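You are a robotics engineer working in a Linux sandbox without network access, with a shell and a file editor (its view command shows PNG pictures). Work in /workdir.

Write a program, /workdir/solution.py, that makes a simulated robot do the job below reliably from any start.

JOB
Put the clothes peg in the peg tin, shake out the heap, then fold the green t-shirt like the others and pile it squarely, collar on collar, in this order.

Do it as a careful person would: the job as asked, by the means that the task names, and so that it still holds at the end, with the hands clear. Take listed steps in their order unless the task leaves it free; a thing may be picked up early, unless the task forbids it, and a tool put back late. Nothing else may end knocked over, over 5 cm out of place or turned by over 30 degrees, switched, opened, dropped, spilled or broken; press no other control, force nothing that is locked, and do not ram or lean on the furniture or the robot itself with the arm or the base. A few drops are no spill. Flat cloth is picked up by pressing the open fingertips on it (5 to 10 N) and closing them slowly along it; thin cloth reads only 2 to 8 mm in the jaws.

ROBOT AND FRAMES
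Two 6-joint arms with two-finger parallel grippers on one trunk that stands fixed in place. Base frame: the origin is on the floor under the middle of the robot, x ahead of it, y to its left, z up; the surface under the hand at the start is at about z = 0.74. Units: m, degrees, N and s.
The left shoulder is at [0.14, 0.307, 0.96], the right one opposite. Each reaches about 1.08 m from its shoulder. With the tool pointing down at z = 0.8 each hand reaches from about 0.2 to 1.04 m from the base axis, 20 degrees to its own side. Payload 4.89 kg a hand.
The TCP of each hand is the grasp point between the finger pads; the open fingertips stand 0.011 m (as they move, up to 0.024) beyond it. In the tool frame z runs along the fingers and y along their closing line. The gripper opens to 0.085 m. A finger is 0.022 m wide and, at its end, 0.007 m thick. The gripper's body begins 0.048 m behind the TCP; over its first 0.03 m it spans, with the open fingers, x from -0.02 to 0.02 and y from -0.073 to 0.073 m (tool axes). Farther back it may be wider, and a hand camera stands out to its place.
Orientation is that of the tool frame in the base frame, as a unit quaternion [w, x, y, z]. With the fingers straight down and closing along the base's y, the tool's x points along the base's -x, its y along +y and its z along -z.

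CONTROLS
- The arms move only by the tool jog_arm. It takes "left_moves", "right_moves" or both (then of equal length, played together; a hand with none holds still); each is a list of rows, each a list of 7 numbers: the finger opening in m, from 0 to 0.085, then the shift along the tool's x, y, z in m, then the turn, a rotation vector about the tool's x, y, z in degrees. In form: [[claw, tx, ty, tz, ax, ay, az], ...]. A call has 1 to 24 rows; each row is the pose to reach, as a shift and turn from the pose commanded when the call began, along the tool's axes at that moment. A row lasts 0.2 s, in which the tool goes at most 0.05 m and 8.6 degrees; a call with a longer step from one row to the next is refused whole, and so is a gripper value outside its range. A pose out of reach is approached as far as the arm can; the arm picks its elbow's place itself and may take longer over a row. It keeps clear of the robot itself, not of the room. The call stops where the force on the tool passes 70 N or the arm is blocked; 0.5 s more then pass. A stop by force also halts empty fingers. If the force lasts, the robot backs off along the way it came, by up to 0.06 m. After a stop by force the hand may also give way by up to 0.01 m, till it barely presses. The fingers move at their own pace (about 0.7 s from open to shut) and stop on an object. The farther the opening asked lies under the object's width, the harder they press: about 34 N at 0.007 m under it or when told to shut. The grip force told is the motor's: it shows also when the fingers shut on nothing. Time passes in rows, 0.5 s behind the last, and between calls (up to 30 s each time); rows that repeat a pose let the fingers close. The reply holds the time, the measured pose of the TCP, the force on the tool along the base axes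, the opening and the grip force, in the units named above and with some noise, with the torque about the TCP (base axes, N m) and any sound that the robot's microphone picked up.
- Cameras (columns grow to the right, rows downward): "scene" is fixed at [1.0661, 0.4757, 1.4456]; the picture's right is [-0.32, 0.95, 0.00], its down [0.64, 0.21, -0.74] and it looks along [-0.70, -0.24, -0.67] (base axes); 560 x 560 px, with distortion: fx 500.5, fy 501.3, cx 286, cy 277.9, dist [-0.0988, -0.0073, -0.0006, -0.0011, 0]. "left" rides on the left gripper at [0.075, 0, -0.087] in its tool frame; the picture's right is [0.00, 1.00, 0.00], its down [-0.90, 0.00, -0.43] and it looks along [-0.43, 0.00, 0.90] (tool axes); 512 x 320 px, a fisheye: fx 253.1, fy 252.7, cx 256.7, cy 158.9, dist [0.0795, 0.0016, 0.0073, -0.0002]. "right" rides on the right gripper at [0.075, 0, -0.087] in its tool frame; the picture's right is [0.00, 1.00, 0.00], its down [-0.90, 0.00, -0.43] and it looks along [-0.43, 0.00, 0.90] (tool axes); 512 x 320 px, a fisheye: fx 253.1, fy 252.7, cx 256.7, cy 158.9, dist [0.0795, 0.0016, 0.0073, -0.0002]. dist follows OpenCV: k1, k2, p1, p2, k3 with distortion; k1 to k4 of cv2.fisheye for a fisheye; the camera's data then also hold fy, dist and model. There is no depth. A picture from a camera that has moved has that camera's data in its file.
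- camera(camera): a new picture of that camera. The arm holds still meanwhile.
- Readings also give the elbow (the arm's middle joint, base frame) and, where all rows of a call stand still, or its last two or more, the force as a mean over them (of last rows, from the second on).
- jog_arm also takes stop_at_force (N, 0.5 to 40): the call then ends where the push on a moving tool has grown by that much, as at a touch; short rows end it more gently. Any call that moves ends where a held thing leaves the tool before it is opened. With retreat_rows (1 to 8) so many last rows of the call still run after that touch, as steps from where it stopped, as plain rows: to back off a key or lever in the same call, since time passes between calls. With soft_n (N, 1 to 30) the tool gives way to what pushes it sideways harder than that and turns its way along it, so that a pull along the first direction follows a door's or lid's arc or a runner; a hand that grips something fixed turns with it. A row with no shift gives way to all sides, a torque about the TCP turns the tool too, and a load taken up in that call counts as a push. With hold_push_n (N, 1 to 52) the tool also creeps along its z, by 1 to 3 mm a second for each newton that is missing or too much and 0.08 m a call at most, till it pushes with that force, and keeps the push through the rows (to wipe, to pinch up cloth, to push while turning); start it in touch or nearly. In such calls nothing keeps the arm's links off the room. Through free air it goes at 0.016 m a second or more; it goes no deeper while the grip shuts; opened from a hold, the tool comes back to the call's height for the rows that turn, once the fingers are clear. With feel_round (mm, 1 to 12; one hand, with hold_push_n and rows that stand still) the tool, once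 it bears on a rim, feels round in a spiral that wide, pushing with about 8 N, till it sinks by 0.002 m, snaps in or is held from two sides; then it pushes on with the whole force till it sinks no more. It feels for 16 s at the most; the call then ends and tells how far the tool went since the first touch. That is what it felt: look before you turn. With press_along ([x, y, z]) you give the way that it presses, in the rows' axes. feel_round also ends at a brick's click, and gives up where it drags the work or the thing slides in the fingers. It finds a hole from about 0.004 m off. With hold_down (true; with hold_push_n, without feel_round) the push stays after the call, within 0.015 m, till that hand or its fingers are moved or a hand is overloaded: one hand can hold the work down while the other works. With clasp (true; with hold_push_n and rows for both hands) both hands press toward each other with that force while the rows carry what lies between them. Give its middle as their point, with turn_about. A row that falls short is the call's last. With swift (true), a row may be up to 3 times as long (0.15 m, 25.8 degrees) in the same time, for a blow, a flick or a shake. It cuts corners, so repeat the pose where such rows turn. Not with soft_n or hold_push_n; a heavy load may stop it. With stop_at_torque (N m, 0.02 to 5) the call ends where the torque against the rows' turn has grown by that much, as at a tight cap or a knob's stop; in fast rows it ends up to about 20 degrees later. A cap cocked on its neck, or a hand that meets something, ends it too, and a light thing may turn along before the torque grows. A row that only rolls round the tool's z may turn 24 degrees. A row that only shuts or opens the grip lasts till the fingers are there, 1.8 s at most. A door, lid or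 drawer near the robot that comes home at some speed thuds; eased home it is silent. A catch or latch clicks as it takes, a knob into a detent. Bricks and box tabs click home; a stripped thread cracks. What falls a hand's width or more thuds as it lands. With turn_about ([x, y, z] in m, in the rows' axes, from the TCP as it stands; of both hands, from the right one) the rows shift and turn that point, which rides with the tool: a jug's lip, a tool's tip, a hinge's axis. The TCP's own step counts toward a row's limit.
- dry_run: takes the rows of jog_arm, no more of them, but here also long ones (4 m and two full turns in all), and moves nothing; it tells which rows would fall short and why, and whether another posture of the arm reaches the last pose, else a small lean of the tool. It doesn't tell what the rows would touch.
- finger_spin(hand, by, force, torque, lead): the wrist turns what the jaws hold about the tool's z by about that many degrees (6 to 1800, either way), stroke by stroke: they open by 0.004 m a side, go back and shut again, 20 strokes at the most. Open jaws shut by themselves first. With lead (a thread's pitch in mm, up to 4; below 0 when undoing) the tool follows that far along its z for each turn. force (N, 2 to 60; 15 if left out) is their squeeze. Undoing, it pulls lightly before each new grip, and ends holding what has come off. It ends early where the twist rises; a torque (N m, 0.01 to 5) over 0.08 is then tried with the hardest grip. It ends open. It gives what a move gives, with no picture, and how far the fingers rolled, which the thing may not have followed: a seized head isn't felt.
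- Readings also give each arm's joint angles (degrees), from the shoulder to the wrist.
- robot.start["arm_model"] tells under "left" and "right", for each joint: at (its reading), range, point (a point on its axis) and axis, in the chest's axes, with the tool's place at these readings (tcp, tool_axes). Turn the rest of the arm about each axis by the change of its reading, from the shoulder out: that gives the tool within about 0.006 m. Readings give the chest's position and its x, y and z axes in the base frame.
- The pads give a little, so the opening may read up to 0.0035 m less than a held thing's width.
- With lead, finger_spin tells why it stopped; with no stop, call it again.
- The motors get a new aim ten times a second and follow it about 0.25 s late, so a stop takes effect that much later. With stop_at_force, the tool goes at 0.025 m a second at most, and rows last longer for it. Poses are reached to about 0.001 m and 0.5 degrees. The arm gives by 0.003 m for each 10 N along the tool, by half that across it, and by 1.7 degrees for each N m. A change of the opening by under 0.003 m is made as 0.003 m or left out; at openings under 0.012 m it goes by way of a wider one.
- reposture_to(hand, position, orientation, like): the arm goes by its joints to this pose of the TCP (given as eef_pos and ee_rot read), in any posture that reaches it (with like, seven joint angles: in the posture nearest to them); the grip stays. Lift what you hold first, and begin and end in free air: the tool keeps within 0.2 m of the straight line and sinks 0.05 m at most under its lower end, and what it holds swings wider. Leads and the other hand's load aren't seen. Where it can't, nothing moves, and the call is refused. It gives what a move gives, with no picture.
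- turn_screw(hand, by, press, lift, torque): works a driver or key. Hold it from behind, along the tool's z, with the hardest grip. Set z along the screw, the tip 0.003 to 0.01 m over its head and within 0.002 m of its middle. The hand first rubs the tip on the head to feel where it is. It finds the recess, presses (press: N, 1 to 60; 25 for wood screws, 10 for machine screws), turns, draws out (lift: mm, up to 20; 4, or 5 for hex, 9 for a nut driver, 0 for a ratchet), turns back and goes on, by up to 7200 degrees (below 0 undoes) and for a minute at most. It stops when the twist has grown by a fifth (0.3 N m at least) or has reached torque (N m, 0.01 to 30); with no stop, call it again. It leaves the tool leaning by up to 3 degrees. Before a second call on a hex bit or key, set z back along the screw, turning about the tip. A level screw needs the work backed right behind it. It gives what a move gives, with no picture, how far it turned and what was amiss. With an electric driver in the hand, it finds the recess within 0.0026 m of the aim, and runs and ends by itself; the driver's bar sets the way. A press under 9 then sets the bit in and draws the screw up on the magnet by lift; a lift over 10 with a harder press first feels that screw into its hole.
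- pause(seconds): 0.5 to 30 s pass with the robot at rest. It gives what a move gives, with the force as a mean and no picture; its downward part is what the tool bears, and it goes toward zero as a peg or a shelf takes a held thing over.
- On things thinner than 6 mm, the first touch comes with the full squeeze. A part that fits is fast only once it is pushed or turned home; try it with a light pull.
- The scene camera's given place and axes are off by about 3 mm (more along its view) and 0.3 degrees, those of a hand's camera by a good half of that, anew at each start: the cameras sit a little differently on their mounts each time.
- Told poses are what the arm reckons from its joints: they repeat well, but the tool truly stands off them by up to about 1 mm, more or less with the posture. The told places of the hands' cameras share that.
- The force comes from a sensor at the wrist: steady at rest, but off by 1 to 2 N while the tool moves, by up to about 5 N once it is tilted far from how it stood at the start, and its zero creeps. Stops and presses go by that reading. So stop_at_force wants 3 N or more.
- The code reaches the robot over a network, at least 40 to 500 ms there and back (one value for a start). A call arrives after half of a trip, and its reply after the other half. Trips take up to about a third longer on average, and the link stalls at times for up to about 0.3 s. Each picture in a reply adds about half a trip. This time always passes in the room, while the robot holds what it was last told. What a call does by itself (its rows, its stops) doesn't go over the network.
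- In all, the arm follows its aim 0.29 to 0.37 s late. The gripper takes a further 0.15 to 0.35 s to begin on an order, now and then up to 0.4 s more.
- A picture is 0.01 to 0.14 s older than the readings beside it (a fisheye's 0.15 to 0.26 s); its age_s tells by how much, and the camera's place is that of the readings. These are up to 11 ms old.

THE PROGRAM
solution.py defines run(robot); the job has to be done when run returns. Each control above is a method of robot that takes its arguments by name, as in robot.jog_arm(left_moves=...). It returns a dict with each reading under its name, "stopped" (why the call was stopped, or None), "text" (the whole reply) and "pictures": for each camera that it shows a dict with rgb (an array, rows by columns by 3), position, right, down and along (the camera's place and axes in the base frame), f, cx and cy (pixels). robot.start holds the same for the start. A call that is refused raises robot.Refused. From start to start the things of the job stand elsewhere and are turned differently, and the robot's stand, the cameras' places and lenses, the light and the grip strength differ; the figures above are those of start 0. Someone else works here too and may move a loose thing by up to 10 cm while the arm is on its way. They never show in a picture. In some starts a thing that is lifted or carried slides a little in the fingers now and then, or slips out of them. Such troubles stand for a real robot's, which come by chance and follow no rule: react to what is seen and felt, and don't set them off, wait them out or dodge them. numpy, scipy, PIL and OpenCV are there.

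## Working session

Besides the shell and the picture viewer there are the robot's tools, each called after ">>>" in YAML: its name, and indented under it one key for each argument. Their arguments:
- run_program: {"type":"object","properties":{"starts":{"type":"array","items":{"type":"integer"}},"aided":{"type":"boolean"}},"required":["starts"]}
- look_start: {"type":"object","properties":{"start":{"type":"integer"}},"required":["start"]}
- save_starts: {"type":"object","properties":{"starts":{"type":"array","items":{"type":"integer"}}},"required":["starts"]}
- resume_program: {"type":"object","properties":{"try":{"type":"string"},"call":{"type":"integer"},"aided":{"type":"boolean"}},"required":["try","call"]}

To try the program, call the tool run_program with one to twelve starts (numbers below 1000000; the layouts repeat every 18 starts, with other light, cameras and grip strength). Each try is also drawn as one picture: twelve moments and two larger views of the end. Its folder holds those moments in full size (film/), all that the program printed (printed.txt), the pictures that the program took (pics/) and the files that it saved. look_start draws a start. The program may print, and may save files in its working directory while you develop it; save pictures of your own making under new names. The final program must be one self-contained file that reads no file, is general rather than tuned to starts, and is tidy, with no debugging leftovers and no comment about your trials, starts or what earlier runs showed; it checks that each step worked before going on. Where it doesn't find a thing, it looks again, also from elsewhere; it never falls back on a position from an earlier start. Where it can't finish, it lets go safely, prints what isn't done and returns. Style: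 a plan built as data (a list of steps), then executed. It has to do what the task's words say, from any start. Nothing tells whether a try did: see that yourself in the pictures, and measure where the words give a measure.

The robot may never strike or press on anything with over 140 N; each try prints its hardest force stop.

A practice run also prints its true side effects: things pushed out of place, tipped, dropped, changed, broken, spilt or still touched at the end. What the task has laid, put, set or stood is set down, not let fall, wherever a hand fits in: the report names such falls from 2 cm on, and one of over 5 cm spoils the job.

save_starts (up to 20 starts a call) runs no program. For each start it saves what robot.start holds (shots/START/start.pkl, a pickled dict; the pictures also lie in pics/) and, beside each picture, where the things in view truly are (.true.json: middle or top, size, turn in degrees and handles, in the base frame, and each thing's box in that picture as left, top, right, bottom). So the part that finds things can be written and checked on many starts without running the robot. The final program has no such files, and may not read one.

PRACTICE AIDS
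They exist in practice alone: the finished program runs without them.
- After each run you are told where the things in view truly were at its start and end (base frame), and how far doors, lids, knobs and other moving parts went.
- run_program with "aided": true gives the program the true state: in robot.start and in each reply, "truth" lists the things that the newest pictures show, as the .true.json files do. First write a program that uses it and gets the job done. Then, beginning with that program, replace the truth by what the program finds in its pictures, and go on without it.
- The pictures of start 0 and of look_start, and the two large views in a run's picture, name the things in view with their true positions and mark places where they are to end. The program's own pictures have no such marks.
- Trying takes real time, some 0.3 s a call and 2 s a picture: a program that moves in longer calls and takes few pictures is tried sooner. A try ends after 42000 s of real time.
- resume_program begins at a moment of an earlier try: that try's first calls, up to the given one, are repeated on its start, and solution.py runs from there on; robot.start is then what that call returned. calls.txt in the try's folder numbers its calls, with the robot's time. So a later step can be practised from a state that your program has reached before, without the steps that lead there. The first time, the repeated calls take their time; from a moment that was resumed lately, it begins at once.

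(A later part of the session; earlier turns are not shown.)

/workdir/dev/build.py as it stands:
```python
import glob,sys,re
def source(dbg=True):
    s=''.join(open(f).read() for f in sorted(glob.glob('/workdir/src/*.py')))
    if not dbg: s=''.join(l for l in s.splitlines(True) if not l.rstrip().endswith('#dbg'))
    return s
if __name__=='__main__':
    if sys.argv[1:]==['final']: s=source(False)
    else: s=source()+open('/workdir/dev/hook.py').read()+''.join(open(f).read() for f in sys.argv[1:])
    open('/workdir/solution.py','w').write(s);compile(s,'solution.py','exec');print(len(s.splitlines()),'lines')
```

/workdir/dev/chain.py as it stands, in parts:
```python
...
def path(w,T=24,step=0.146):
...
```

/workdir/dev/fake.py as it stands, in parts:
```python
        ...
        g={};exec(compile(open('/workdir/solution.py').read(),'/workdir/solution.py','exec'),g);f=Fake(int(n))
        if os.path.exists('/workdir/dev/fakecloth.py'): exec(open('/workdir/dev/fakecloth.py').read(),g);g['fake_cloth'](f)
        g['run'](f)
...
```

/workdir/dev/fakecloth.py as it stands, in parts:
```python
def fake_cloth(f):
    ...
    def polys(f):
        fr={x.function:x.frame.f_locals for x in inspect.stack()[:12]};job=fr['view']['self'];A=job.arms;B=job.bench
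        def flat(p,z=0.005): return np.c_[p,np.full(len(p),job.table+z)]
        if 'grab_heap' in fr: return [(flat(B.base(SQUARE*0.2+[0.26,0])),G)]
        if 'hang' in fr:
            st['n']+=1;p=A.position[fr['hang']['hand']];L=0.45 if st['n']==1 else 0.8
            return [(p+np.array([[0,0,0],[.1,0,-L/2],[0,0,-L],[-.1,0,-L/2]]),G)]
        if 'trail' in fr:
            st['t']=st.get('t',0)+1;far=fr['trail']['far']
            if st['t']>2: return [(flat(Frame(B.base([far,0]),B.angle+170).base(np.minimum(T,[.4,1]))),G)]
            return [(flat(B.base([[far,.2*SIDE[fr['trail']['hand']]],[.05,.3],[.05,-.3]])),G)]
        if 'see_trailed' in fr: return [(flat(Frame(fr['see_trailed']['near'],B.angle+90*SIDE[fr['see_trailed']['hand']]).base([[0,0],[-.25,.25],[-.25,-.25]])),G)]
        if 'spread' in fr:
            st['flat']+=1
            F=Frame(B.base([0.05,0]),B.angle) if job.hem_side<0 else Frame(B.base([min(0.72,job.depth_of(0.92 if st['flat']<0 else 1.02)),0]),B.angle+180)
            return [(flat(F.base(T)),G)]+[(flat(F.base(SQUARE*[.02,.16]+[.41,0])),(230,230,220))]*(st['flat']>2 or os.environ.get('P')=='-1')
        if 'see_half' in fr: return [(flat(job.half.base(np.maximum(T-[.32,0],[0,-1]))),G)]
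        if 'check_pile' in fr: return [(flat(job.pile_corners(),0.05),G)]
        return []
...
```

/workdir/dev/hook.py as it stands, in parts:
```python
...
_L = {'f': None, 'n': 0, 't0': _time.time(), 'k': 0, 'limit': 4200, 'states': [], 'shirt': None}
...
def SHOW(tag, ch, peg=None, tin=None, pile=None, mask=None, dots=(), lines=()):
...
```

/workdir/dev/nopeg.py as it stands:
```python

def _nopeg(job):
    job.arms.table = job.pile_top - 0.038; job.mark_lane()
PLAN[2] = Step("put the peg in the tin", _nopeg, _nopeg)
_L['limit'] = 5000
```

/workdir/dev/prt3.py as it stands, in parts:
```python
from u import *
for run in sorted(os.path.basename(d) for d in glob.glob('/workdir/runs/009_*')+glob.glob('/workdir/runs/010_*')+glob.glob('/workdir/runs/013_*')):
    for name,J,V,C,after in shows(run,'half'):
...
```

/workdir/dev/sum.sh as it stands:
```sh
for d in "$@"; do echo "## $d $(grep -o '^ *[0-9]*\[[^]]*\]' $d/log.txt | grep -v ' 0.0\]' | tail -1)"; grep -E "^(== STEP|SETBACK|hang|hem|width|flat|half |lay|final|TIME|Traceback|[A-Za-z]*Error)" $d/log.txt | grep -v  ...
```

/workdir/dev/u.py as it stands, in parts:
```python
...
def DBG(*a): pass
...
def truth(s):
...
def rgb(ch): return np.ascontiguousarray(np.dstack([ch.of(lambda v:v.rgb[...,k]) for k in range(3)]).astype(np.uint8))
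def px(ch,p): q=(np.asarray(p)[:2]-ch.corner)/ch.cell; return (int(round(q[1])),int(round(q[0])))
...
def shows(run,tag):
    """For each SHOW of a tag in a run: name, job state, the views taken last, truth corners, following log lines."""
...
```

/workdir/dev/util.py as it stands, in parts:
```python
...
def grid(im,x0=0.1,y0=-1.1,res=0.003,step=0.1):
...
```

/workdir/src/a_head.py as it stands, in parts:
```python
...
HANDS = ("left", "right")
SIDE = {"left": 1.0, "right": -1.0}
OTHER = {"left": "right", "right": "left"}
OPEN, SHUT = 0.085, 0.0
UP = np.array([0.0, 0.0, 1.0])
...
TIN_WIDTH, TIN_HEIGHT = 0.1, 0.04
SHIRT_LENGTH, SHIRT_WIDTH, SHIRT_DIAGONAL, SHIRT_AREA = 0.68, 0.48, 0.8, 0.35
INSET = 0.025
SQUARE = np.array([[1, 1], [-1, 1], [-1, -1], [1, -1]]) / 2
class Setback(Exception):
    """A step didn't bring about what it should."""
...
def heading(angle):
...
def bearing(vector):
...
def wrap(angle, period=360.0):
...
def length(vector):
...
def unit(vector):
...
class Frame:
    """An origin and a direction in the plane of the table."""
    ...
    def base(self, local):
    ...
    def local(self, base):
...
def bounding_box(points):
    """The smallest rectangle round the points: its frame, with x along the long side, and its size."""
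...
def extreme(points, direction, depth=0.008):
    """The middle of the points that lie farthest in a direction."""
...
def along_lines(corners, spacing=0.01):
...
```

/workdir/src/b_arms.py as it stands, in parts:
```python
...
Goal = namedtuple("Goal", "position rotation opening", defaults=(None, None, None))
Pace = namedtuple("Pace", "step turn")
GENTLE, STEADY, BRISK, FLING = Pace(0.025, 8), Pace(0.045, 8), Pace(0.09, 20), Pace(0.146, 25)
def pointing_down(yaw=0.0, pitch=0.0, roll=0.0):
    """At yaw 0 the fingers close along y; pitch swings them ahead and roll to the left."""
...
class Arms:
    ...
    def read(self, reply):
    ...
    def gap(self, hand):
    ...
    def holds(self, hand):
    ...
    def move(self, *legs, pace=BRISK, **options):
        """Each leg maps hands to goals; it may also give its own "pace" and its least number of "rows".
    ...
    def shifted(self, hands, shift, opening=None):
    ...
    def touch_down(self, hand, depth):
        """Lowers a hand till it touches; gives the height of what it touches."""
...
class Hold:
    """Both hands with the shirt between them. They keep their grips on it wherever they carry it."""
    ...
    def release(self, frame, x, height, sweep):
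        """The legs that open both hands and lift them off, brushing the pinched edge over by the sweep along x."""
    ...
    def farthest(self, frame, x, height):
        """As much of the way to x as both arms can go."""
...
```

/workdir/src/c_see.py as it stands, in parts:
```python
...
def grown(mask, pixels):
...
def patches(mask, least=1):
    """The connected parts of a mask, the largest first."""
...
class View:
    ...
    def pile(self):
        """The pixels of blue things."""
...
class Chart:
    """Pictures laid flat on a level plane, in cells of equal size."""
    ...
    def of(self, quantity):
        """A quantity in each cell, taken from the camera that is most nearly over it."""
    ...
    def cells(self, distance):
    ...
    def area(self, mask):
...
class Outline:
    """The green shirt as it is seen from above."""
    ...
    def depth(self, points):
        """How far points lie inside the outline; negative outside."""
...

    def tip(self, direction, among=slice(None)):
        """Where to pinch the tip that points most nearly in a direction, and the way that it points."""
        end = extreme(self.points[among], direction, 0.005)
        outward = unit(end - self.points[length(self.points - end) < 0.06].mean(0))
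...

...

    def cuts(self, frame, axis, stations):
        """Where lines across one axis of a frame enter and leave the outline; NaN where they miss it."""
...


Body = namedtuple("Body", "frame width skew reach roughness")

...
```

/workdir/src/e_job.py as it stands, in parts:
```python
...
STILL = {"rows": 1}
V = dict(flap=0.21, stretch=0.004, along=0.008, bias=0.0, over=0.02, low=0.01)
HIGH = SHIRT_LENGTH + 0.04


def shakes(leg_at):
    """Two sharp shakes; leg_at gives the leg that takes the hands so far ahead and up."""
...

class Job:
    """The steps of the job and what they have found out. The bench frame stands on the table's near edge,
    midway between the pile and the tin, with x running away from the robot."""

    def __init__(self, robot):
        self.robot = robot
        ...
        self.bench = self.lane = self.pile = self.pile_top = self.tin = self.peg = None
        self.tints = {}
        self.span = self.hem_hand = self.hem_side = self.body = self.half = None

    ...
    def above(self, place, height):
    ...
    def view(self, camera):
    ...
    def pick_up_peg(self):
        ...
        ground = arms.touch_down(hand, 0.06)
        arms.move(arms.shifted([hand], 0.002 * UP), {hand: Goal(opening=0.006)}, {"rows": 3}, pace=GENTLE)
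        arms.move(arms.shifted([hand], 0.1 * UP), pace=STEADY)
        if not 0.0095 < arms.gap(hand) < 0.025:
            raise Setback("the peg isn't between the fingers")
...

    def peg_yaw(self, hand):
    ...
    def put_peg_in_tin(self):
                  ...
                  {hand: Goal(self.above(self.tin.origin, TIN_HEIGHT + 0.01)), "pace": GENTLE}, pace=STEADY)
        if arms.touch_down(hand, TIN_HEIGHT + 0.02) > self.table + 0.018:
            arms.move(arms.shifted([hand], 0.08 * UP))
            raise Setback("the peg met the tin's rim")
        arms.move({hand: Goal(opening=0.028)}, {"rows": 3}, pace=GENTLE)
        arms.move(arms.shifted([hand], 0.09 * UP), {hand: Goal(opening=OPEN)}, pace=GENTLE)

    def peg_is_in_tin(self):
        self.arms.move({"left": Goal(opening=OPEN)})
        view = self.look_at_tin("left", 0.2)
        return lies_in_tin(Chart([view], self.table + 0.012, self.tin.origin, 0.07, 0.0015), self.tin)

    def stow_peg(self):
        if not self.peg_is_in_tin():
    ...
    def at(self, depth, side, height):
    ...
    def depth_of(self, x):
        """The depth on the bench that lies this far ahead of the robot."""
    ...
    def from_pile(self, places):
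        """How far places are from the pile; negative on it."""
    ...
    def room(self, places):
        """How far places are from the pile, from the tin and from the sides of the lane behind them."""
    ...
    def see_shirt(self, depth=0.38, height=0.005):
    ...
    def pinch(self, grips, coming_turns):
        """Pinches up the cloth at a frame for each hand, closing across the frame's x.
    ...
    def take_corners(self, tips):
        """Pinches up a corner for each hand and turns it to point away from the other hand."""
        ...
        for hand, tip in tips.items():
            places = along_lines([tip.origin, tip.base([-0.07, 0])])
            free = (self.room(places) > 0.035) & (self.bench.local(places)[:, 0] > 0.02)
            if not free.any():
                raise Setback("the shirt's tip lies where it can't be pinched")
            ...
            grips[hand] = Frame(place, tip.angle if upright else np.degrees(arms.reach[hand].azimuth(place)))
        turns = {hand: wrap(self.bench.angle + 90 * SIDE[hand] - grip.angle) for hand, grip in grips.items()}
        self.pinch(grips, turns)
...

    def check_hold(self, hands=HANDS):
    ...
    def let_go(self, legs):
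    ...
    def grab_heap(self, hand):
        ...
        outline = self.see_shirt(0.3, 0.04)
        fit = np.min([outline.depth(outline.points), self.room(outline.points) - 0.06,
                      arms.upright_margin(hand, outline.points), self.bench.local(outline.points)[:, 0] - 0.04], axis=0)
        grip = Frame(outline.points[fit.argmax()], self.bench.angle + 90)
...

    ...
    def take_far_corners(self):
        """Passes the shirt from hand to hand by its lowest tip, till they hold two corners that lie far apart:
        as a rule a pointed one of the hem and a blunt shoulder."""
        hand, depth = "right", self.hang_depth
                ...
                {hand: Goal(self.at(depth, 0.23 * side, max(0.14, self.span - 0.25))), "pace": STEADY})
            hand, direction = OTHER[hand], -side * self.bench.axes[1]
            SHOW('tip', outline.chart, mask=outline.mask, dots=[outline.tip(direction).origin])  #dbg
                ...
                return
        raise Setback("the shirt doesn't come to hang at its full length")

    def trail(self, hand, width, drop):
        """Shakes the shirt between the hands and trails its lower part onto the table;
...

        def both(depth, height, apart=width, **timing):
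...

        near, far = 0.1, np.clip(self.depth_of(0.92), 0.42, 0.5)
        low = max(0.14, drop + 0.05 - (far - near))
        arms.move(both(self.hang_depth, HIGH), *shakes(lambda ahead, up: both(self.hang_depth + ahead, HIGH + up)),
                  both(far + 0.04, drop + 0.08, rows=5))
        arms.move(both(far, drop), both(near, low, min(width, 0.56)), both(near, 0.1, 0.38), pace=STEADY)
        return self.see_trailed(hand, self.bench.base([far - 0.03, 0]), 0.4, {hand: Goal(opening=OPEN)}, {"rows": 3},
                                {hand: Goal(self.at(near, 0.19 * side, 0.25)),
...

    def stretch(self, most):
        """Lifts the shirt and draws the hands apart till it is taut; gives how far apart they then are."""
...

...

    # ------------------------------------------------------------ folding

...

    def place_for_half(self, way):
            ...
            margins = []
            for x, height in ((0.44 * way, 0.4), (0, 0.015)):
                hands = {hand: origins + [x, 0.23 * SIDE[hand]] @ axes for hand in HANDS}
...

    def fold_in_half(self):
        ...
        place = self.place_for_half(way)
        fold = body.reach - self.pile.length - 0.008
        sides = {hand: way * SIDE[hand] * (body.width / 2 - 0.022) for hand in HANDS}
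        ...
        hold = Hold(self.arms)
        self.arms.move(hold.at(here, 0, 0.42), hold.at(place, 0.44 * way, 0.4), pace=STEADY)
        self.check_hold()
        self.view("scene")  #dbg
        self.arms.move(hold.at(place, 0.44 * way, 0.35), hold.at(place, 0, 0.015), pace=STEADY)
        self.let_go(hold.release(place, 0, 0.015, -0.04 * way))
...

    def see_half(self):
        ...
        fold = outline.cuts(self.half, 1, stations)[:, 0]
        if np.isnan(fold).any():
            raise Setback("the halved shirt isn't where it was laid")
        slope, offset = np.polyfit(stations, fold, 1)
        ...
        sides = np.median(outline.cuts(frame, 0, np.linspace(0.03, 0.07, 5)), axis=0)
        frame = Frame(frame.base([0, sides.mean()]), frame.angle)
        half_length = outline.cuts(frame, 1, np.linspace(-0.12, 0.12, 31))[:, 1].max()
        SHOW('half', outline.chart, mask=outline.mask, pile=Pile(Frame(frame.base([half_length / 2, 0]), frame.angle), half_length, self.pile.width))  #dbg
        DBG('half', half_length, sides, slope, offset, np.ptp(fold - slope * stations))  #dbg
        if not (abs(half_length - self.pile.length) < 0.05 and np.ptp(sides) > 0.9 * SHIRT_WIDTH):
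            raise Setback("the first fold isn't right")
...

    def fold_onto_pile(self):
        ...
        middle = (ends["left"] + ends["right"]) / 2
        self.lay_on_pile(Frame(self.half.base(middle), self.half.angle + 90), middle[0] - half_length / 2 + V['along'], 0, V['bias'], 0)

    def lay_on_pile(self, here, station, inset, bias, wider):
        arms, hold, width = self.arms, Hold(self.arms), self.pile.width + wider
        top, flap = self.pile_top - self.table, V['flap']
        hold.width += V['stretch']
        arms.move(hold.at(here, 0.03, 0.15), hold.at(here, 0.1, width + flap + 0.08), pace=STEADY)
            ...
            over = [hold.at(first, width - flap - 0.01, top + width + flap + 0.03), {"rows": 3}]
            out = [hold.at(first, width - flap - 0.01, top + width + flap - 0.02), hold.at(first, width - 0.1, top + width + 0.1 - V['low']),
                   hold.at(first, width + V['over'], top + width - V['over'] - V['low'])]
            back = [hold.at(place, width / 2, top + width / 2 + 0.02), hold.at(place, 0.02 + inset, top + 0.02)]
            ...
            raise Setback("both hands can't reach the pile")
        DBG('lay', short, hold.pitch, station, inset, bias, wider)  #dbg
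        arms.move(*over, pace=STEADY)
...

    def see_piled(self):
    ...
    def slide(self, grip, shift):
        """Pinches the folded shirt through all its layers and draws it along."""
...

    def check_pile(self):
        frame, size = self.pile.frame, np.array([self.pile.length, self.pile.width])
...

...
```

View /workdir/dev/v.png

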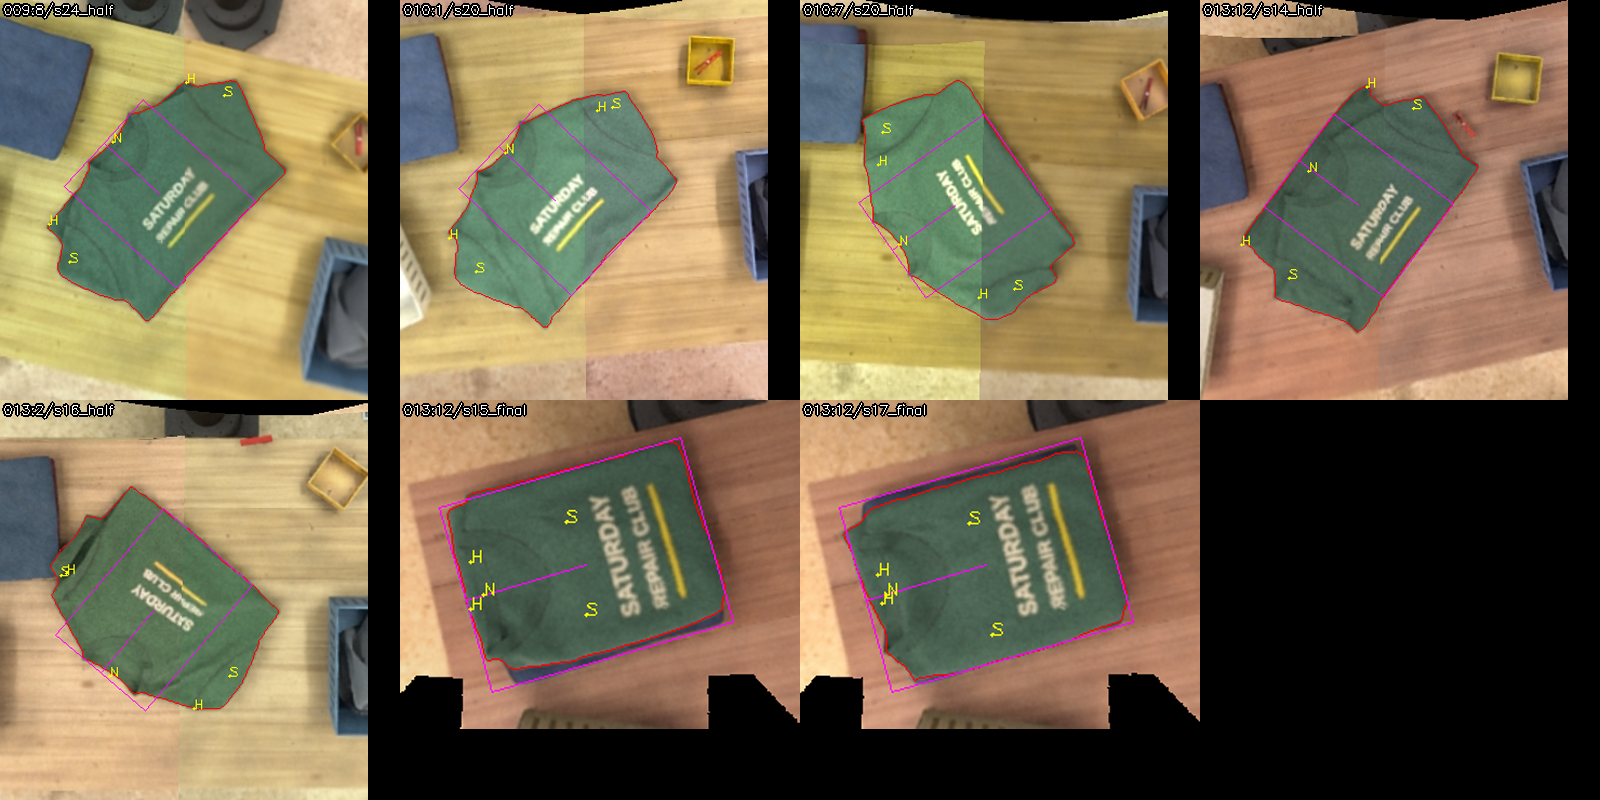

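```bash
cd /workdir && cp -r src /tmp/src_013 && python3 - <<'E'
import re
p='src/c_see.py';s=open(p).read()
a=s.index('    def tip(self, direction');b=s.index('    def cuts(self')
s=s[:a]+'''    def tip(self, angle):
        """Where to pinch the corner that sticks out most sharply toward an angle, and the way that it points."""
        ends = np.array([extreme(self.points, heading(angle + turn), 0.005) for turn in range(-45, 46, 9)])
        end = ends[np.minimum(length(ends[:, None] - ends), 0.05).sum(1).argmin()]
        outward = unit(end - self.points[length(self.points - end) < 0.06].mean(0))
        return Frame(end - INSET * outward, bearing(outward))

    def corners(self, angle):
        """The left and the right corner of the end that lies toward an angle."""
        reach = self.points @ heading(angle)
        return [extreme(self.points[reach > reach.max() - 0.2], heading(angle + turn), 0.005) for turn in (45, -45)]

    def is_square_end(self, left, right):
        """Whether the outline runs straight between two corners and turns off squarely at both."""
        side = 0.08 * heading(bearing(left - right) + 90)
        astray = np.abs(self.depth(along_lines([left + side, left, right, right + side]))).max()
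        DBG('hem?', length(left - right), astray)  #dbg
        return astray < 0.05

    def chest_print(self):
        """The light, thin strokes of the print on the shirt's front, as points; None if they don't show."""
        lightness = self.chart.of(lambda view: view.lightness)
        inner = self.depths > 0.012
        disc = cv2.getStructuringElement(cv2.MORPH_ELLIPSE, (self.chart.cells(0.05),) * 2)
        background = np.maximum(cv2.morphologyEx(lightness, cv2.MORPH_OPEN, disc), np.median(lightness[inner]))
        strokes = inner & (lightness > background + 0.45)
        for patch in patches(grown(strokes, self.chart.cells(0.018))):
            if self.chart.area(strokes & patch) > 0.0008:
                return self.chart.grid[strokes & patch]
        return None

'''+s[b:]
a=s.index('Body = namedtuple')
s=s[:a]+'''Body = namedtuple("Body", "frame width reach is_square front_up")


def find_body(outline, angle):
    """The shirt's body: a straight hem, lying against an angle, between two parallel sides.
    The frame stands in the middle of the hem, with x along the body; reach is the way to the collar."""
    right, left = outline.corners(angle + 180)
    frame = Frame((left + right) / 2, bearing(left - right) - 90)
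    stations = np.linspace(0.1, 0.45, 12) * SHIRT_LENGTH
    sides = outline.cuts(frame, 0, stations)
    if np.isnan(sides).any():
        return None
    slope, offset = np.polyfit(stations, sides.mean(1), 1)
    frame = Frame(frame.base([0, offset]), frame.angle + np.degrees(np.arctan(slope)))
    sides = outline.cuts(frame, 0, stations)
    width = np.median(np.diff(sides))
    stations = np.linspace(-0.4, 0.4, 61) * width
    ends = outline.cuts(frame, 1, stations)
    if np.isnan(ends).any() or width < 0.6 * SHIRT_WIDTH:
        return None
    hem, top = ends.T
    skew, start = np.polyfit(stations, hem, 1)
    frame = Frame(frame.base([start, 0]), frame.angle)
    roughness = max(np.ptp(sides, axis=0).max(), np.ptp(hem - skew * stations))
    is_square = 0.9 < width / SHIRT_WIDTH < 1.08 and roughness < 0.04 and abs(skew) < 0.12
    reach = np.mean([top[np.abs(stations - side * 0.085) < 0.045].max() for side in SIDE.values()]) - start
    strokes = outline.chest_print()
    DBG('body', width, skew, roughness, reach)  #dbg
    if strokes is not None:
        chest, size = bounding_box(strokes)
        x, y = frame.local(chest.origin)
        DBG('print', x, y, size, reach - x, wrap(chest.angle - 90 - frame.angle, 180))  #dbg
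        is_square = is_square and abs(y) < 0.025 and size[1] > 0.08
        reach = reach if abs(reach - x - PRINT_TO_COLLAR) < 0.016 else x + PRINT_TO_COLLAR
    return Body(frame, width, reach, is_square, strokes is not None)
'''
open(p,'w').write(s)
p='src/a_head.py';s=open(p).read()
s=s.replace("0.68, 0.48, 0.8, 0.35\n","0.68, 0.47, 0.8, 0.35\nPRINT_TO_COLLAR = 0.228\n")
open(p,'w').write(s)
E
cat > dev/tips.py <<'E'
from u import *
ims=[]
for run in sorted(os.path.basename(d) for d in glob.glob('/workdir/runs/013_*')):
    for name,J,V,C,after in shows(run,sys.argv[1]):
        v=V[-1]
        if sys.argv[1]=='trail': near=J.bench.base([0.4,0]);ang=J.bench.angle
        else:
            side=1 if v.tints is J.tints['right'] else -1
            near=J.bench.base([max(.17,(0.5-J.bench.origin[0])/J.bench.axes[0,0]),-.07*side]);ang=J.bench.angle-90*side
        o=Outline(Chart([v],J.table+0.006,near,np.array([0.28,0.33])));im=rgb(o.chart);t=o.tip(ang)
        cv2.circle(im,px(o.chart,t.origin),4,(255,0,255),-1)
        cv2.circle(im,px(o.chart,extreme(o.points,heading(ang),.005)),3,(255,0,0),-1)
        for k,c in enumerate(C): cv2.putText(im,'HHSSN'[k],px(o.chart,c),0,0.5,(255,255,0),1)
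        cv2.putText(im,run[9:]+name[:3],(3,15),0,0.6,(255,255,255),2)
        ims.append(cv2.resize(im,(198,168),interpolation=cv2.INTER_AREA))
while len(ims)%8: ims.append(ims[0]*0)
cv2.imwrite('dev/v%s.png'%sys.argv[1],np.vstack([np.hstack(ims[i:i+8]) for i in range(0,len(ims),8)])[...,::-1])
E
python3 dev/tips.py trail; python3 dev/tips.py tip; python3 -c "
import cv2,numpy as np;cv2.imwrite('dev/v.png',np.vstack([cv2.imread('dev/vtrail.png'),cv2.imread('dev/vtip.png')]))"
python3 - <<'E'
import sys;sys.path.insert(0,'dev')
from u import *
print({str(t['size']) for s in list(range(18))+list(range(100,120)) for n,t in truth(s).items() if 'pile' in n or 'folded' in n})
E
```

```text
{'[0.286, 0.372, 0.02]'}
```

View /workdir/dev/v.png

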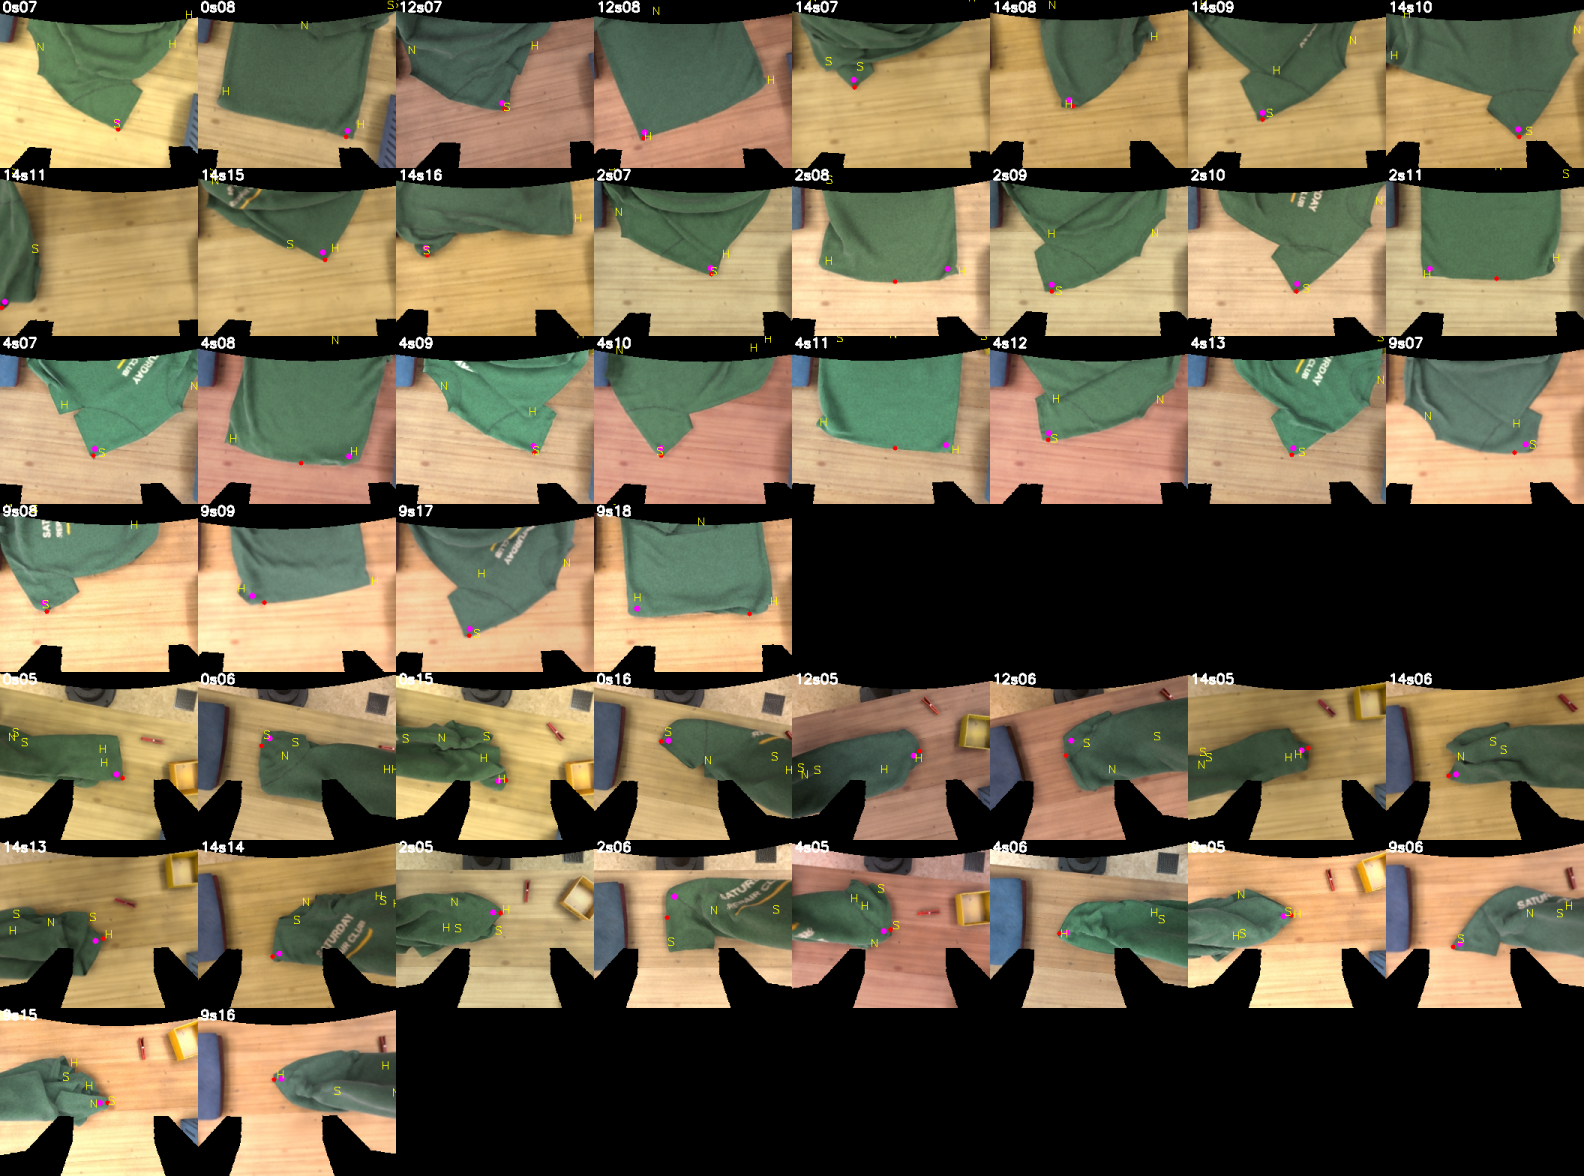

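```bash
cd /workdir && python3 - <<'E'
p='src/c_see.py';s=open(p).read()
s=s.replace("def tip(self, angle):","def tip(self, angle, leeway):").replace("for turn in range(-45, 46, 9)])","for turn in np.linspace(-leeway, leeway, 11)])")
open(p,'w').write(s)
p='src/e_job.py';s=open(p).read()
def rep(a,b,n=1):
    global s
    assert s.count(a)==n,(a,s.count(a));s=s.replace(a,b)
def block(a,b,new):
    global s
    i=s.index(a);j=s.index(b,i) if b else len(s);s=s[:i]+new+s[j:]
rep("V = dict(flap=0.21, stretch=0.004, along=0.008, bias=0.0, over=0.02, low=0.01)\n","")
rep("HIGH = SHIRT_LENGTH + 0.04\n","HIGH = SHIRT_LENGTH + 0.04\nFLAP = 0.21\n")
rep("self.span = self.hem_hand = self.hem_side","self.span = self.next_hand = self.hem_side")
rep('''

class Job:''','''

def hem_grips(left, right, hem_side):
    """Where each hand takes the hem, given its corners as the robot sees them; x points outward along the hem."""
    grips = {}
    for hand, corner in zip(HANDS, (left, right)):
        frame = Frame(corner, bearing(SIDE[hand] * (left - right)))
        grips[hand] = Frame(frame.base([-0.02, 0.018 * SIDE[hand] * hem_side]), frame.angle)
    return grips


class Job:''')
# peg
block("        if arms.touch_down(hand, TIN_HEIGHT + 0.02)","    def peg_is_in_tin",'''        if arms.touch_down(hand, TIN_HEIGHT + 0.02) > self.table + 0.018:
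            raise Setback("the peg met the tin's rim")
        self.let_go_of_peg()

    def let_go_of_peg(self):
        self.arms.move({"left": Goal(opening=0.028)}, {"rows": 3}, pace=GENTLE)
        self.arms.move(self.arms.shifted(["left"], 0.09 * UP), {"left": Goal(opening=OPEN)}, pace=GENTLE)

    def holds_peg(self):
        return abs(self.arms.opening["left"] - PEG_GRIP) < 1e-4 and 0.0095 < self.arms.gap("left") < 0.025

''')
rep("Goal(opening=0.006)","Goal(opening=PEG_GRIP)")
rep("if not 0.0095 < arms.gap(hand) < 0.025:","if not self.holds_peg():")
# corners
rep('''            places = along_lines([tip.origin, tip.base([-0.07, 0])])
            free = (self.room(places) > 0.035) & (self.bench.local(places)[:, 0] > 0.02)
''','''            onto_table = max(0, 0.022 - self.bench.local(tip.origin)[0]) * self.bench.axes[0]
            places = along_lines([tip.origin, tip.base([-0.07, 0])]) + onto_table
            free = self.room(places) > 0.035
''')
rep("wrap(self.bench.angle + 90 * SIDE[hand] - grip.angle) for hand, grip in grips.items()}","wrap(self.bench.angle + 90 * SIDE[hand] - tip.angle) for hand, tip in tips.items()}")
rep('''till they hold two corners that lie far apart:
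        as a rule a pointed one of the hem and a blunt shoulder."""''','''till they hold two corners that lie far apart."""''')
block("            hand, direction = OTHER[hand]","        raise Setback(\"the shirt doesn't come to hang",'''            self.next_hand, hand = hand, OTHER[hand]
            tip = outline.tip(self.bench.angle - 90 * side, 20)
            SHOW('tip', outline.chart, mask=outline.mask, dots=[tip.origin])  #dbg
            self.take_corners({hand: tip})
            if count and self.span > 0.85 * SHIRT_LENGTH:
                return
''')
rep("np.clip(self.depth_of(0.92), 0.42, 0.5)","np.clip(self.depth_of(0.88), 0.37, 0.5)")
rep('''                  both(far + 0.04, drop + 0.08, rows=5))
''','''                  both(far + 0.04, drop + 0.08, rows=5))
        self.check_hold()
''')
block("    def stretch(self, most):","    # ------------------------------------------------------------ folding",'''    def tauten(self, hold, most, *where):
        """Draws the hands apart, at a place as Hold.at takes it, till the shirt is taut between them."""
        self.check_hold()
        if hold.width < most:
            self.arms.move(hold.at(*where, slack=hold.width - most), pace=Pace(0.01, 8), stop_at_force=3.5)
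            hold.width = Hold(self.arms).width
            self.check_hold()
        DBG('width', hold.width)  #dbg

    def stretch(self, most):
        """Lifts the shirt and draws it taut; gives how far apart the hands then are."""
        hold = Hold(self.arms, self.bench.angle)
        hold.width = 0.73 * SHIRT_WIDTH
        self.arms.move(hold.at(self.bench, self.hang_depth + 0.05, 0.3), hold.at(self.bench, self.hang_depth, HIGH))
        self.tauten(hold, most, self.bench, self.hang_depth, HIGH)
        return hold.width

    def take_hem(self):
        """The hands take the lowest corner in turn, till they hold both sleeves and the hem hangs lowest at its
        full width; then they take its two corners."""
        hand, width, drop = self.next_hand, self.span - 0.15, 0.48
        for count in range(9):
            outline = self.trail(hand, width, drop)
            corners = outline.corners(self.bench.angle)
            share = length(np.subtract(*corners)) / SHIRT_WIDTH
            is_hem = outline.is_square_end(*corners) and 0.8 < share < 1.05
            is_whole = is_hem and share > 0.93 - 0.003 * count
            tips = hem_grips(*corners, 1)
            if not is_whole:
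                tips = {hand: outline.tip(self.bench.angle + 45 * SIDE[hand] * is_hem, 45)}
            SHOW('trail', outline.chart, mask=outline.mask, dots=[tip.origin for tip in tips.values()])  #dbg
            DBG('trail', hand, drop, *[self.bench.local(tip.origin) for tip in tips.values()])  #dbg
            if is_whole:
                self.arms.move({OTHER[hand]: Goal(opening=OPEN)}, {"rows": 3},
                               self.arms.shifted([OTHER[hand]], 0.13 * UP, OPEN))
            self.take_corners(tips)
            width = self.stretch(SHIRT_DIAGONAL - 2 * INSET) - 0.03
            if is_whole and width < SHIRT_WIDTH:
                return self.lay_by_hem(-1)
            hand = hand if is_hem else OTHER[hand]
            drop = np.interp(width, [0.43, 0.66], [0.65, 0.48])
        raise Setback("the hands don't find the hem")

    def lay_by_hem(self, hem_side):
        """Shakes the shirt by its hem and lays it out with the hem far from the robot (1) or near it (-1)."""
        hold, lane = Hold(self.arms, self.bench.angle), Frame(self.bench.base([0, -0.01]), self.bench.angle)
        hold.width -= 0.006
        self.arms.move(*shakes(lambda ahead, up: hold.at(lane, self.hang_depth + ahead, HIGH + up, 0.02)), {"rows": 2})
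        self.check_hold()
        if hem_side < 0:
            start, end = hold.farthest(lane, 0.62, HIGH), 0.06
            legs = [hold.at(lane, start, HIGH, 0.01, pace=FLING), hold.at(lane, start, HIGH - 0.2, rows=2, pace=FLING)]
        else:
            end = hold.farthest(lane, 0.76, 0.01) - 0.04
            start = max(end - SHIRT_LENGTH - 0.05, -0.05, self.depth_of(0.29))
            legs = [hold.at(lane, start, HIGH, pace=STEADY), STILL,
                    hold.at(lane, start, min(0.56, 0.85 * (end - start)))]
        self.arms.move(*legs, hold.at(lane, end - 0.13 * hem_side, 0.07))
        self.arms.move(hold.at(lane, end - 0.05 * hem_side, 0.012), hold.at(lane, end, 0.01), pace=GENTLE)
        self.let_go(hold.release(lane, end, 0.01, 0.025 * hem_side))
        self.hem_side = hem_side

    def spread(self):
        """Takes the shirt up by its hem and lays it out anew, till it lies open and square with its front up.
        Laying it the other way round turns it over."""
        openest = 0.0
        for attempt in range(5):
            outline = self.see_shirt()
            self.body = body = find_body(outline, self.bench.angle + 90 + 90 * self.hem_side)
            SHOW('flat', outline.chart, mask=outline.mask, lines=[body.frame.base(np.array([[.32, .5], [0, .5], [0, 0], [body.reach, 0], [0, 0], [0, -.5], [.32, -.5]]) * [1, body.width])] if body else [])  #dbg
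            if not body:
                break
            overhang = max(0, -self.bench.local(body.frame.base([0.94 * SHIRT_LENGTH, 0]))[0])
            openest = max(openest, outline.area / SHIRT_AREA + 0.7 * overhang / SHIRT_LENGTH)
            is_shaken_out = openest > 0.81 - 0.025 * attempt
            DBG('flat', outline.area / SHIRT_AREA, _L['shirt'] and _L['shirt']['lies_open'], openest, body.front_up, body.is_square)  #dbg
            if is_shaken_out and body.is_square and body.front_up:
                return
            if attempt and body.width < 0.86 * SHIRT_WIDTH:
                break
            corners = outline.corners(body.frame.angle + 180)[::self.hem_side]
            self.take_corners(hem_grips(*corners, self.hem_side))
            if self.stretch(SHIRT_WIDTH + 0.03) > SHIRT_WIDTH + 0.02:
                break
            turn_over = not body.front_up and (attempt or is_shaken_out and body.is_square)
            self.lay_by_hem(-self.hem_side if turn_over else self.hem_side)
        raise Setback("the shirt doesn't come to lie open")

''')
rep("fold = body.reach - self.pile.length - 0.008","fold = body.reach - self.pile.length - 0.016")
rep('''        self.arms.move(hold.at(here, 0, 0.42), hold.at(place, 0.44 * way, 0.4), pace=STEADY)
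        self.check_hold()
        self.view("scene")  #dbg
''','''        self.arms.move(hold.at(here, 0, 0.44), pace=STEADY)
        self.tauten(hold, SHIRT_WIDTH - 0.04, here, 0, 0.44)
        hold.width -= 0.004
        self.arms.move(hold.at(place, 0.44 * way, 0.42), STILL, pace=STEADY)
        self.check_hold()
''')
rep("((0.44 * way, 0.4), (0, 0.015))","((0.44 * way, 0.42), (0, 0.015))")
rep('''        if np.isnan(fold).any():
''','''        strokes = outline.chest_print()
        if np.isnan(fold).any() or strokes is None:
''')
rep('''        frame = Frame(frame.base([0, sides.mean()]), frame.angle)
''','''        middle = (sides.mean() + frame.local(bounding_box(strokes)[0].origin)[1]) / 2
        frame = Frame(frame.base([0, middle]), frame.angle)
''')
rep("DBG('half', half_length, sides, slope","DBG('half', half_length, sides, middle, slope")
rep("abs(half_length - self.pile.length) < 0.05 and np.ptp(sides) > 0.9 * SHIRT_WIDTH","-0.012 < half_length - self.pile.length < 0.03 and np.ptp(sides) > 0.87 * SHIRT_WIDTH")
rep("middle[0] - half_length / 2 + V['along'], 0, V['bias'], 0)","middle[0] - half_length / 2 + 0.008, 0, 0.004, 0.006)")
rep("top, flap = self.pile_top - self.table, V['flap']","top, flap = self.pile_top - self.table, FLAP")
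rep("V['stretch']","0.004");rep("0.1 - V['low']","0.09");rep("width + V['over'], top + width - V['over'] - V['low']","width + 0.02, top + width - 0.03")
rep('''        self.view("scene")  #dbg
''','',2)
rep('''        fit = np.min([outline.depth(outline.points), self.room(outline.points) - 0.06,
''','''        room = np.maximum(self.room(outline.points) - 0.06, -self.from_pile(outline.points) - 0.03)
        fit = np.min([outline.depth(outline.points), room,
''')
block("    def check_pile(self):",None,'''    def misfit(self, outline):
        """How far the piled shirt is from neat: under 1 it is near enough to the pile in size and on all edges,
        with nothing sticking out."""
        frame, size = self.pile.frame, np.array([self.pile.length, self.pile.width]) + 0.01
        local = frame.local(outline.points)
        ends = np.array([local.min(0), local.max(0)])
        box, box_size = bounding_box(outline.points)
        cuts = [outline.cuts(box, axis, np.linspace(-0.45, 0.45, 31) * box_size[axis]) * [-1, 1] for axis in (0, 1)]
        sticks_out = np.nanmax(cuts, axis=1) - np.nanpercentile(cuts, 70, axis=1)
        DBG('fit', (ends - [-size / 2, size / 2]).ravel(), box_size - size, sticks_out.ravel(), wrap(box.angle - frame.angle, 180))  #dbg
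        return max(np.abs(ends - [-size / 2, size / 2]).max() / 0.018, np.abs(box_size - size).max() / 0.018,
                   sticks_out.max() / 0.013)

    def check_pile(self):
        """Draws the folded shirt into place, or lays it on the pile anew, till it lies squarely."""
        frame, bias, wider = self.pile.frame, 0.004, 0.003
        for attempt in range(4):
            outline = self.see_piled()
            if self.misfit(outline) < 1 + 0.1 * attempt:
                return
            if attempt == 3:
                break
            local = frame.local(outline.points)
            offset = (local.min(0) + local.max(0)) / 2
            if length(offset) > 0.03 or self.laid_short:
                self.slide(Frame(frame.base(offset + [0.06, 0]), frame.angle), -offset @ frame.axes)
                continue
            stations = np.linspace(-0.13, 0.1, 12)
            near, far = outline.cuts(frame, 0, stations).T
            fold = outline.cuts(frame, 1, np.median(near) + np.linspace(0.025, 0.22, 12))[:, 0]
            DBG('edges', near, far, fold)  #dbg
            if np.isnan(fold).any():
                break
            edge = np.poly1d(np.polyfit(stations, near, 1))
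            ends = {"left": fold[0] + 0.03, "right": local[:, 0].max() - 0.075}
            grips = {hand: Frame(frame.base([x, edge(x) + 0.015]), frame.angle) for hand, x in ends.items()}
            self.pinch(grips, dict.fromkeys(HANDS, 0))
            left, right = (grip.origin for grip in grips.values())
            bias += 0.5 * (fold[0] - fold[6:].min())
            wider += 0.5 * (self.pile.width / 2 + 0.004 - np.median(far))
            self.lay_on_pile(Frame((left + right) / 2, bearing(left - right) - 90), -0.022, 0.005, bias, wider)
        raise Setback("the shirt doesn't lie neatly on the pile")

    def free_hands(self):
        """Sets down whatever the hands hold, the peg where it lay and the shirt in the lane, and lifts them clear."""
        arms = self.arms
        holding = [hand for hand in HANDS if arms.holds(hand)]
        arms.move({hand: Goal(np.maximum(arms.position[hand], [0, -np.inf, self.table + 0.1])) for hand in HANDS},
                  {hand: Goal(np.maximum(arms.position[hand], [0.38, -np.inf, self.table + 0.2])) for hand in HANDS},
                  pace=STEADY)
        if self.holds_peg():
            arms.move({"left": Goal(self.above(self.peg.origin, 0.1), pointing_down(self.peg_yaw("left")))})
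            arms.touch_down("left", 0.13)
            self.let_go_of_peg()
        if holding:
            sides = {hand: SIDE[hand] * (0.14 * (len(holding) - 1) if hand in holding else 0.35) for hand in HANDS}
            arms.move({hand: Goal(self.at(self.hang_depth + 0.2, sides[hand], 0.6), pointing_down()) for hand in HANDS},
                      {hand: Goal(self.at(0.15, sides[hand], 0.07)) for hand in holding})
        arms.move({hand: Goal(opening=OPEN) for hand in HANDS}, {"rows": 3})
        if holding:
            arms.move(arms.shifted(holding, 0.15 * UP))
''')
rep("        DBG('lay', short","        self.laid_short = short > 0\n        DBG('lay', short")
rep("        self.tints = {}\n","        self.tints, self.laid_short = {}, False\n")
open(p,'w').write(s)
p='src/a_head.py';s=open(p).read()
rep("OPEN, SHUT = 0.085, 0.0","OPEN, PEG_GRIP, SHUT = 0.085, 0.006, 0.0")
open(p,'w').write(s)
p='dev/fakecloth.py';s=open(p).read()
rep("SQUARE*[.02,.16]+[.41,0])),(230,230,220))]*","SQUARE*[.02,.16]+[q,0])),(230,230,220)) for q in (.415,.45,.485)]*")
rep("np.maximum(T-[.32,0],[0,-1]))),G)]","np.maximum(T-[.32,0],[0,-1]))),G)]+[(flat(job.half.base(SQUARE*[.02,.16]+[q-.32,0])),(230,230,220)) for q in (.415,.45,.485)]")
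open(p,'w').write(s)
E
sed -i 's/hang|hem|width|flat|half |lay|final|/hang|hem|width|body|print|flat|half |lay|final|fit|/' dev/sum.sh
python3 dev/build.py; for P in 1 -1; do P=$P python3 dev/fake.py 0 3 14 | uniq | cut -c1-150 | head -20; done; tail -5 /tmp/fk_0.txt
```

```text
1416 lines
Done: the peg is in its tin and the green t-shirt lies folded on the pile.
# 0

Done: the peg is in its tin and the green t-shirt lies folded on the pile.
# 3
 86[   3|195.5] REACH right row 4 [ 1.01 -0.01  0.78] 0.815 90 -113 REACH right row 5 [1.02 0.01 0.78] 0.829 90 -112 REACH rig
Done: the peg is in its tin and the green t-shirt lies folded on the pile.
# 14
 97[   4|218.2] REACH left row 13 [ 0.45 -0.54  1.3 ] 0.816 90 29 REACH left row 14 [ 0.42 -0.57  1.3 ] 0.834 90 22 REACH left
 98[   4|222.5] REACH left row 0 [ 0.39 -0.6   1.28] 0.848 90 16 REACH left row 1 [ 0.39 -0.6   1.26] 0.844 90 16 REACH left r
 99[   4|226.6] REACH left row 0 [ 0.6  -0.57  1.02] 0.860 90 27 REACH left row 1 [ 0.59 -0.57  1.01] 0.852 90 26 REACH left r
100[   4|229.9] REACH left row 0 [ 0.36 -0.61  0.82] 0.827 90 14 REACH left row 1 [ 0.36 -0.61  0.82] 0.827 90 14 REACH left r
101[   4|233.8] REACH left row 0 [ 0.42 -0.6   1.  ] 0.813 90 17 REACH left row 1 [ 0.48 -0.6   1.06] 0.838 90 20
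Done: the peg is in its tin and the green t-shirt lies folded on the pile.
# 0

Done: the peg is in its tin and the green t-shirt lies folded on the pile.
# 3

Done: the peg is in its tin and the green t-shirt lies folded on the pile.
# 14
 85[   4|193.0] REACH left row 14 [ 0.39 -0.56  1.29] 0.816 90 17 REACH left row 15 [ 0.39 -0.6   1.29] 0.853 90 16 REACH left
 86[   4|197.3] REACH left row 0 [ 0.39 -0.6   1.28] 0.848 90 16 REACH left row 1 [ 0.39 -0.6   1.26] 0.844 90 16 REACH left r
 87[   4|201.4] REACH left row 0 [ 0.6  -0.57  1.02] 0.860 90 27 REACH left row 1 [ 0.59 -0.57  1.01] 0.852 90 26 REACH left r
 88[   4|204.7] REACH left row 0 [ 0.36 -0.61  0.82] 0.827 90 14 REACH left row 1 [ 0.36 -0.61  0.82] 0.827 90 14 REACH left r
 89[   4|208.8] REACH left row 1 [ 0.43 -0.6   1.02] 0.820 90 18 REACH left row 2 [ 0.48 -0.6   1.06] 0.839 90 20
 90[   4|  0.0] pic right
   show s14_final Pile(Frame([0.49193, -0.37945],263.973),0.35254,0.26891)
final [-0.179 -0.137] [0.179 0.137] 0.1763 0.1345 None
fit [ 0.002  0.003 -0.002 -0.002] [-0.005 -0.005] [0.001 0.001 0.001 0.001] 0.1611
END
```

```bash
cd /workdir && python3 - <<'E'
p='src/e_job.py';s=open(p).read()
i=s.index("        self.arms.move(*shakes(lambda ahead, up: hold.at(lane");j=s.index("        self.arms.move(*legs, hold.at(lane, end - 0.13")
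s=s[:i]+'''        if hem_side < 0:
            turn, end = hold.farthest(lane, 0.64, HIGH), 0.06
            start = turn - 0.42
            legs = [hold.at(lane, turn, HIGH, 0.01, pace=FLING), hold.at(lane, turn, HIGH - 0.2, rows=2, pace=FLING)]
        else:
            end = hold.farthest(lane, 0.76, 0.01) - 0.04
            start, turn = self.hang_depth, max(end - SHIRT_LENGTH - 0.05, -0.05, self.depth_of(0.29))
            legs = [hold.at(lane, turn, HIGH, pace=STEADY), STILL, hold.at(lane, turn, min(0.56, 0.85 * (end - turn)))]
        self.arms.move(hold.at(lane, start, HIGH, 0.02),
                       *shakes(lambda ahead, up: hold.at(lane, start + ahead, HIGH + up, 0.02)), {"rows": 2})
        self.check_hold()
'''+s[j:]
open(p,'w').write(s)
E
sed -i 's/= 5000/= 5600/' dev/nopeg.py
cat > /tmp/q.py <<'E'

_run2 = run
def run(robot):
    if robot.start.get('time_s'): print('resumed'); return
    _run2(robot)
E
python3 dev/build.py; P=1 python3 dev/fake.py 3 5 | cut -c1-100; grep -B5 REACH /tmp/fk_3.txt | cut -c1-170;  python3 dev/build.py dev/nopeg.py /tmp/q.py
```

```text
1417 lines
Done: the peg is in its tin and the green t-shirt lies folded on the pile.
# 3
 86[   3|196.3] REACH right row 4 [ 1.01 -0.01  0.78] 0.815 90 -113 REACH right row 5 [1.02 0.01 0.7
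Done: the peg is in its tin and the green t-shirt lies folded on the pile.
# 5
 86[   3|197.3] REACH right row 5 [ 1.04 -0.03  0.78] 0.824 90 -122 REACH right row 6 [ 1.04 -0.03  
 82[   3|182.9] 10 ho l:[0.759 0.358 0.776] F[0 0 0] g4.0 r:[ 0.677 -0.073  0.776] F[0 0 0] g4.0 
 83[   3|185.8] 10  l:[0.759 0.358 1.204] F[0 0 0] g4.0 r:[ 0.677 -0.073  1.204] F[0 0 0] g4.0 
width 0.4379
 84[   3|189.1] 12  l:[0.391 0.046 1.184] F[0 0 0] g4.0 r:[ 0.664 -0.291  1.184] F[0 0 0] g4.0 
 85[   3|193.0] 15  l:[0.733 0.323 0.779] F[0 0 0] g4.0 r:[ 0.995 -0.017  0.776] F[0 0 0] g4.0 
 86[   3|196.3] 12  l:[0.733 0.323 0.909] F[0 0 0] g35.0 r:[ 0.994 -0.018  0.905] F[0 0 0] g35.0  REACH right row 4 [ 1.01 -0.01  0.78] 0.815 90 -113 REACH right row 5 [1
1427 lines
```

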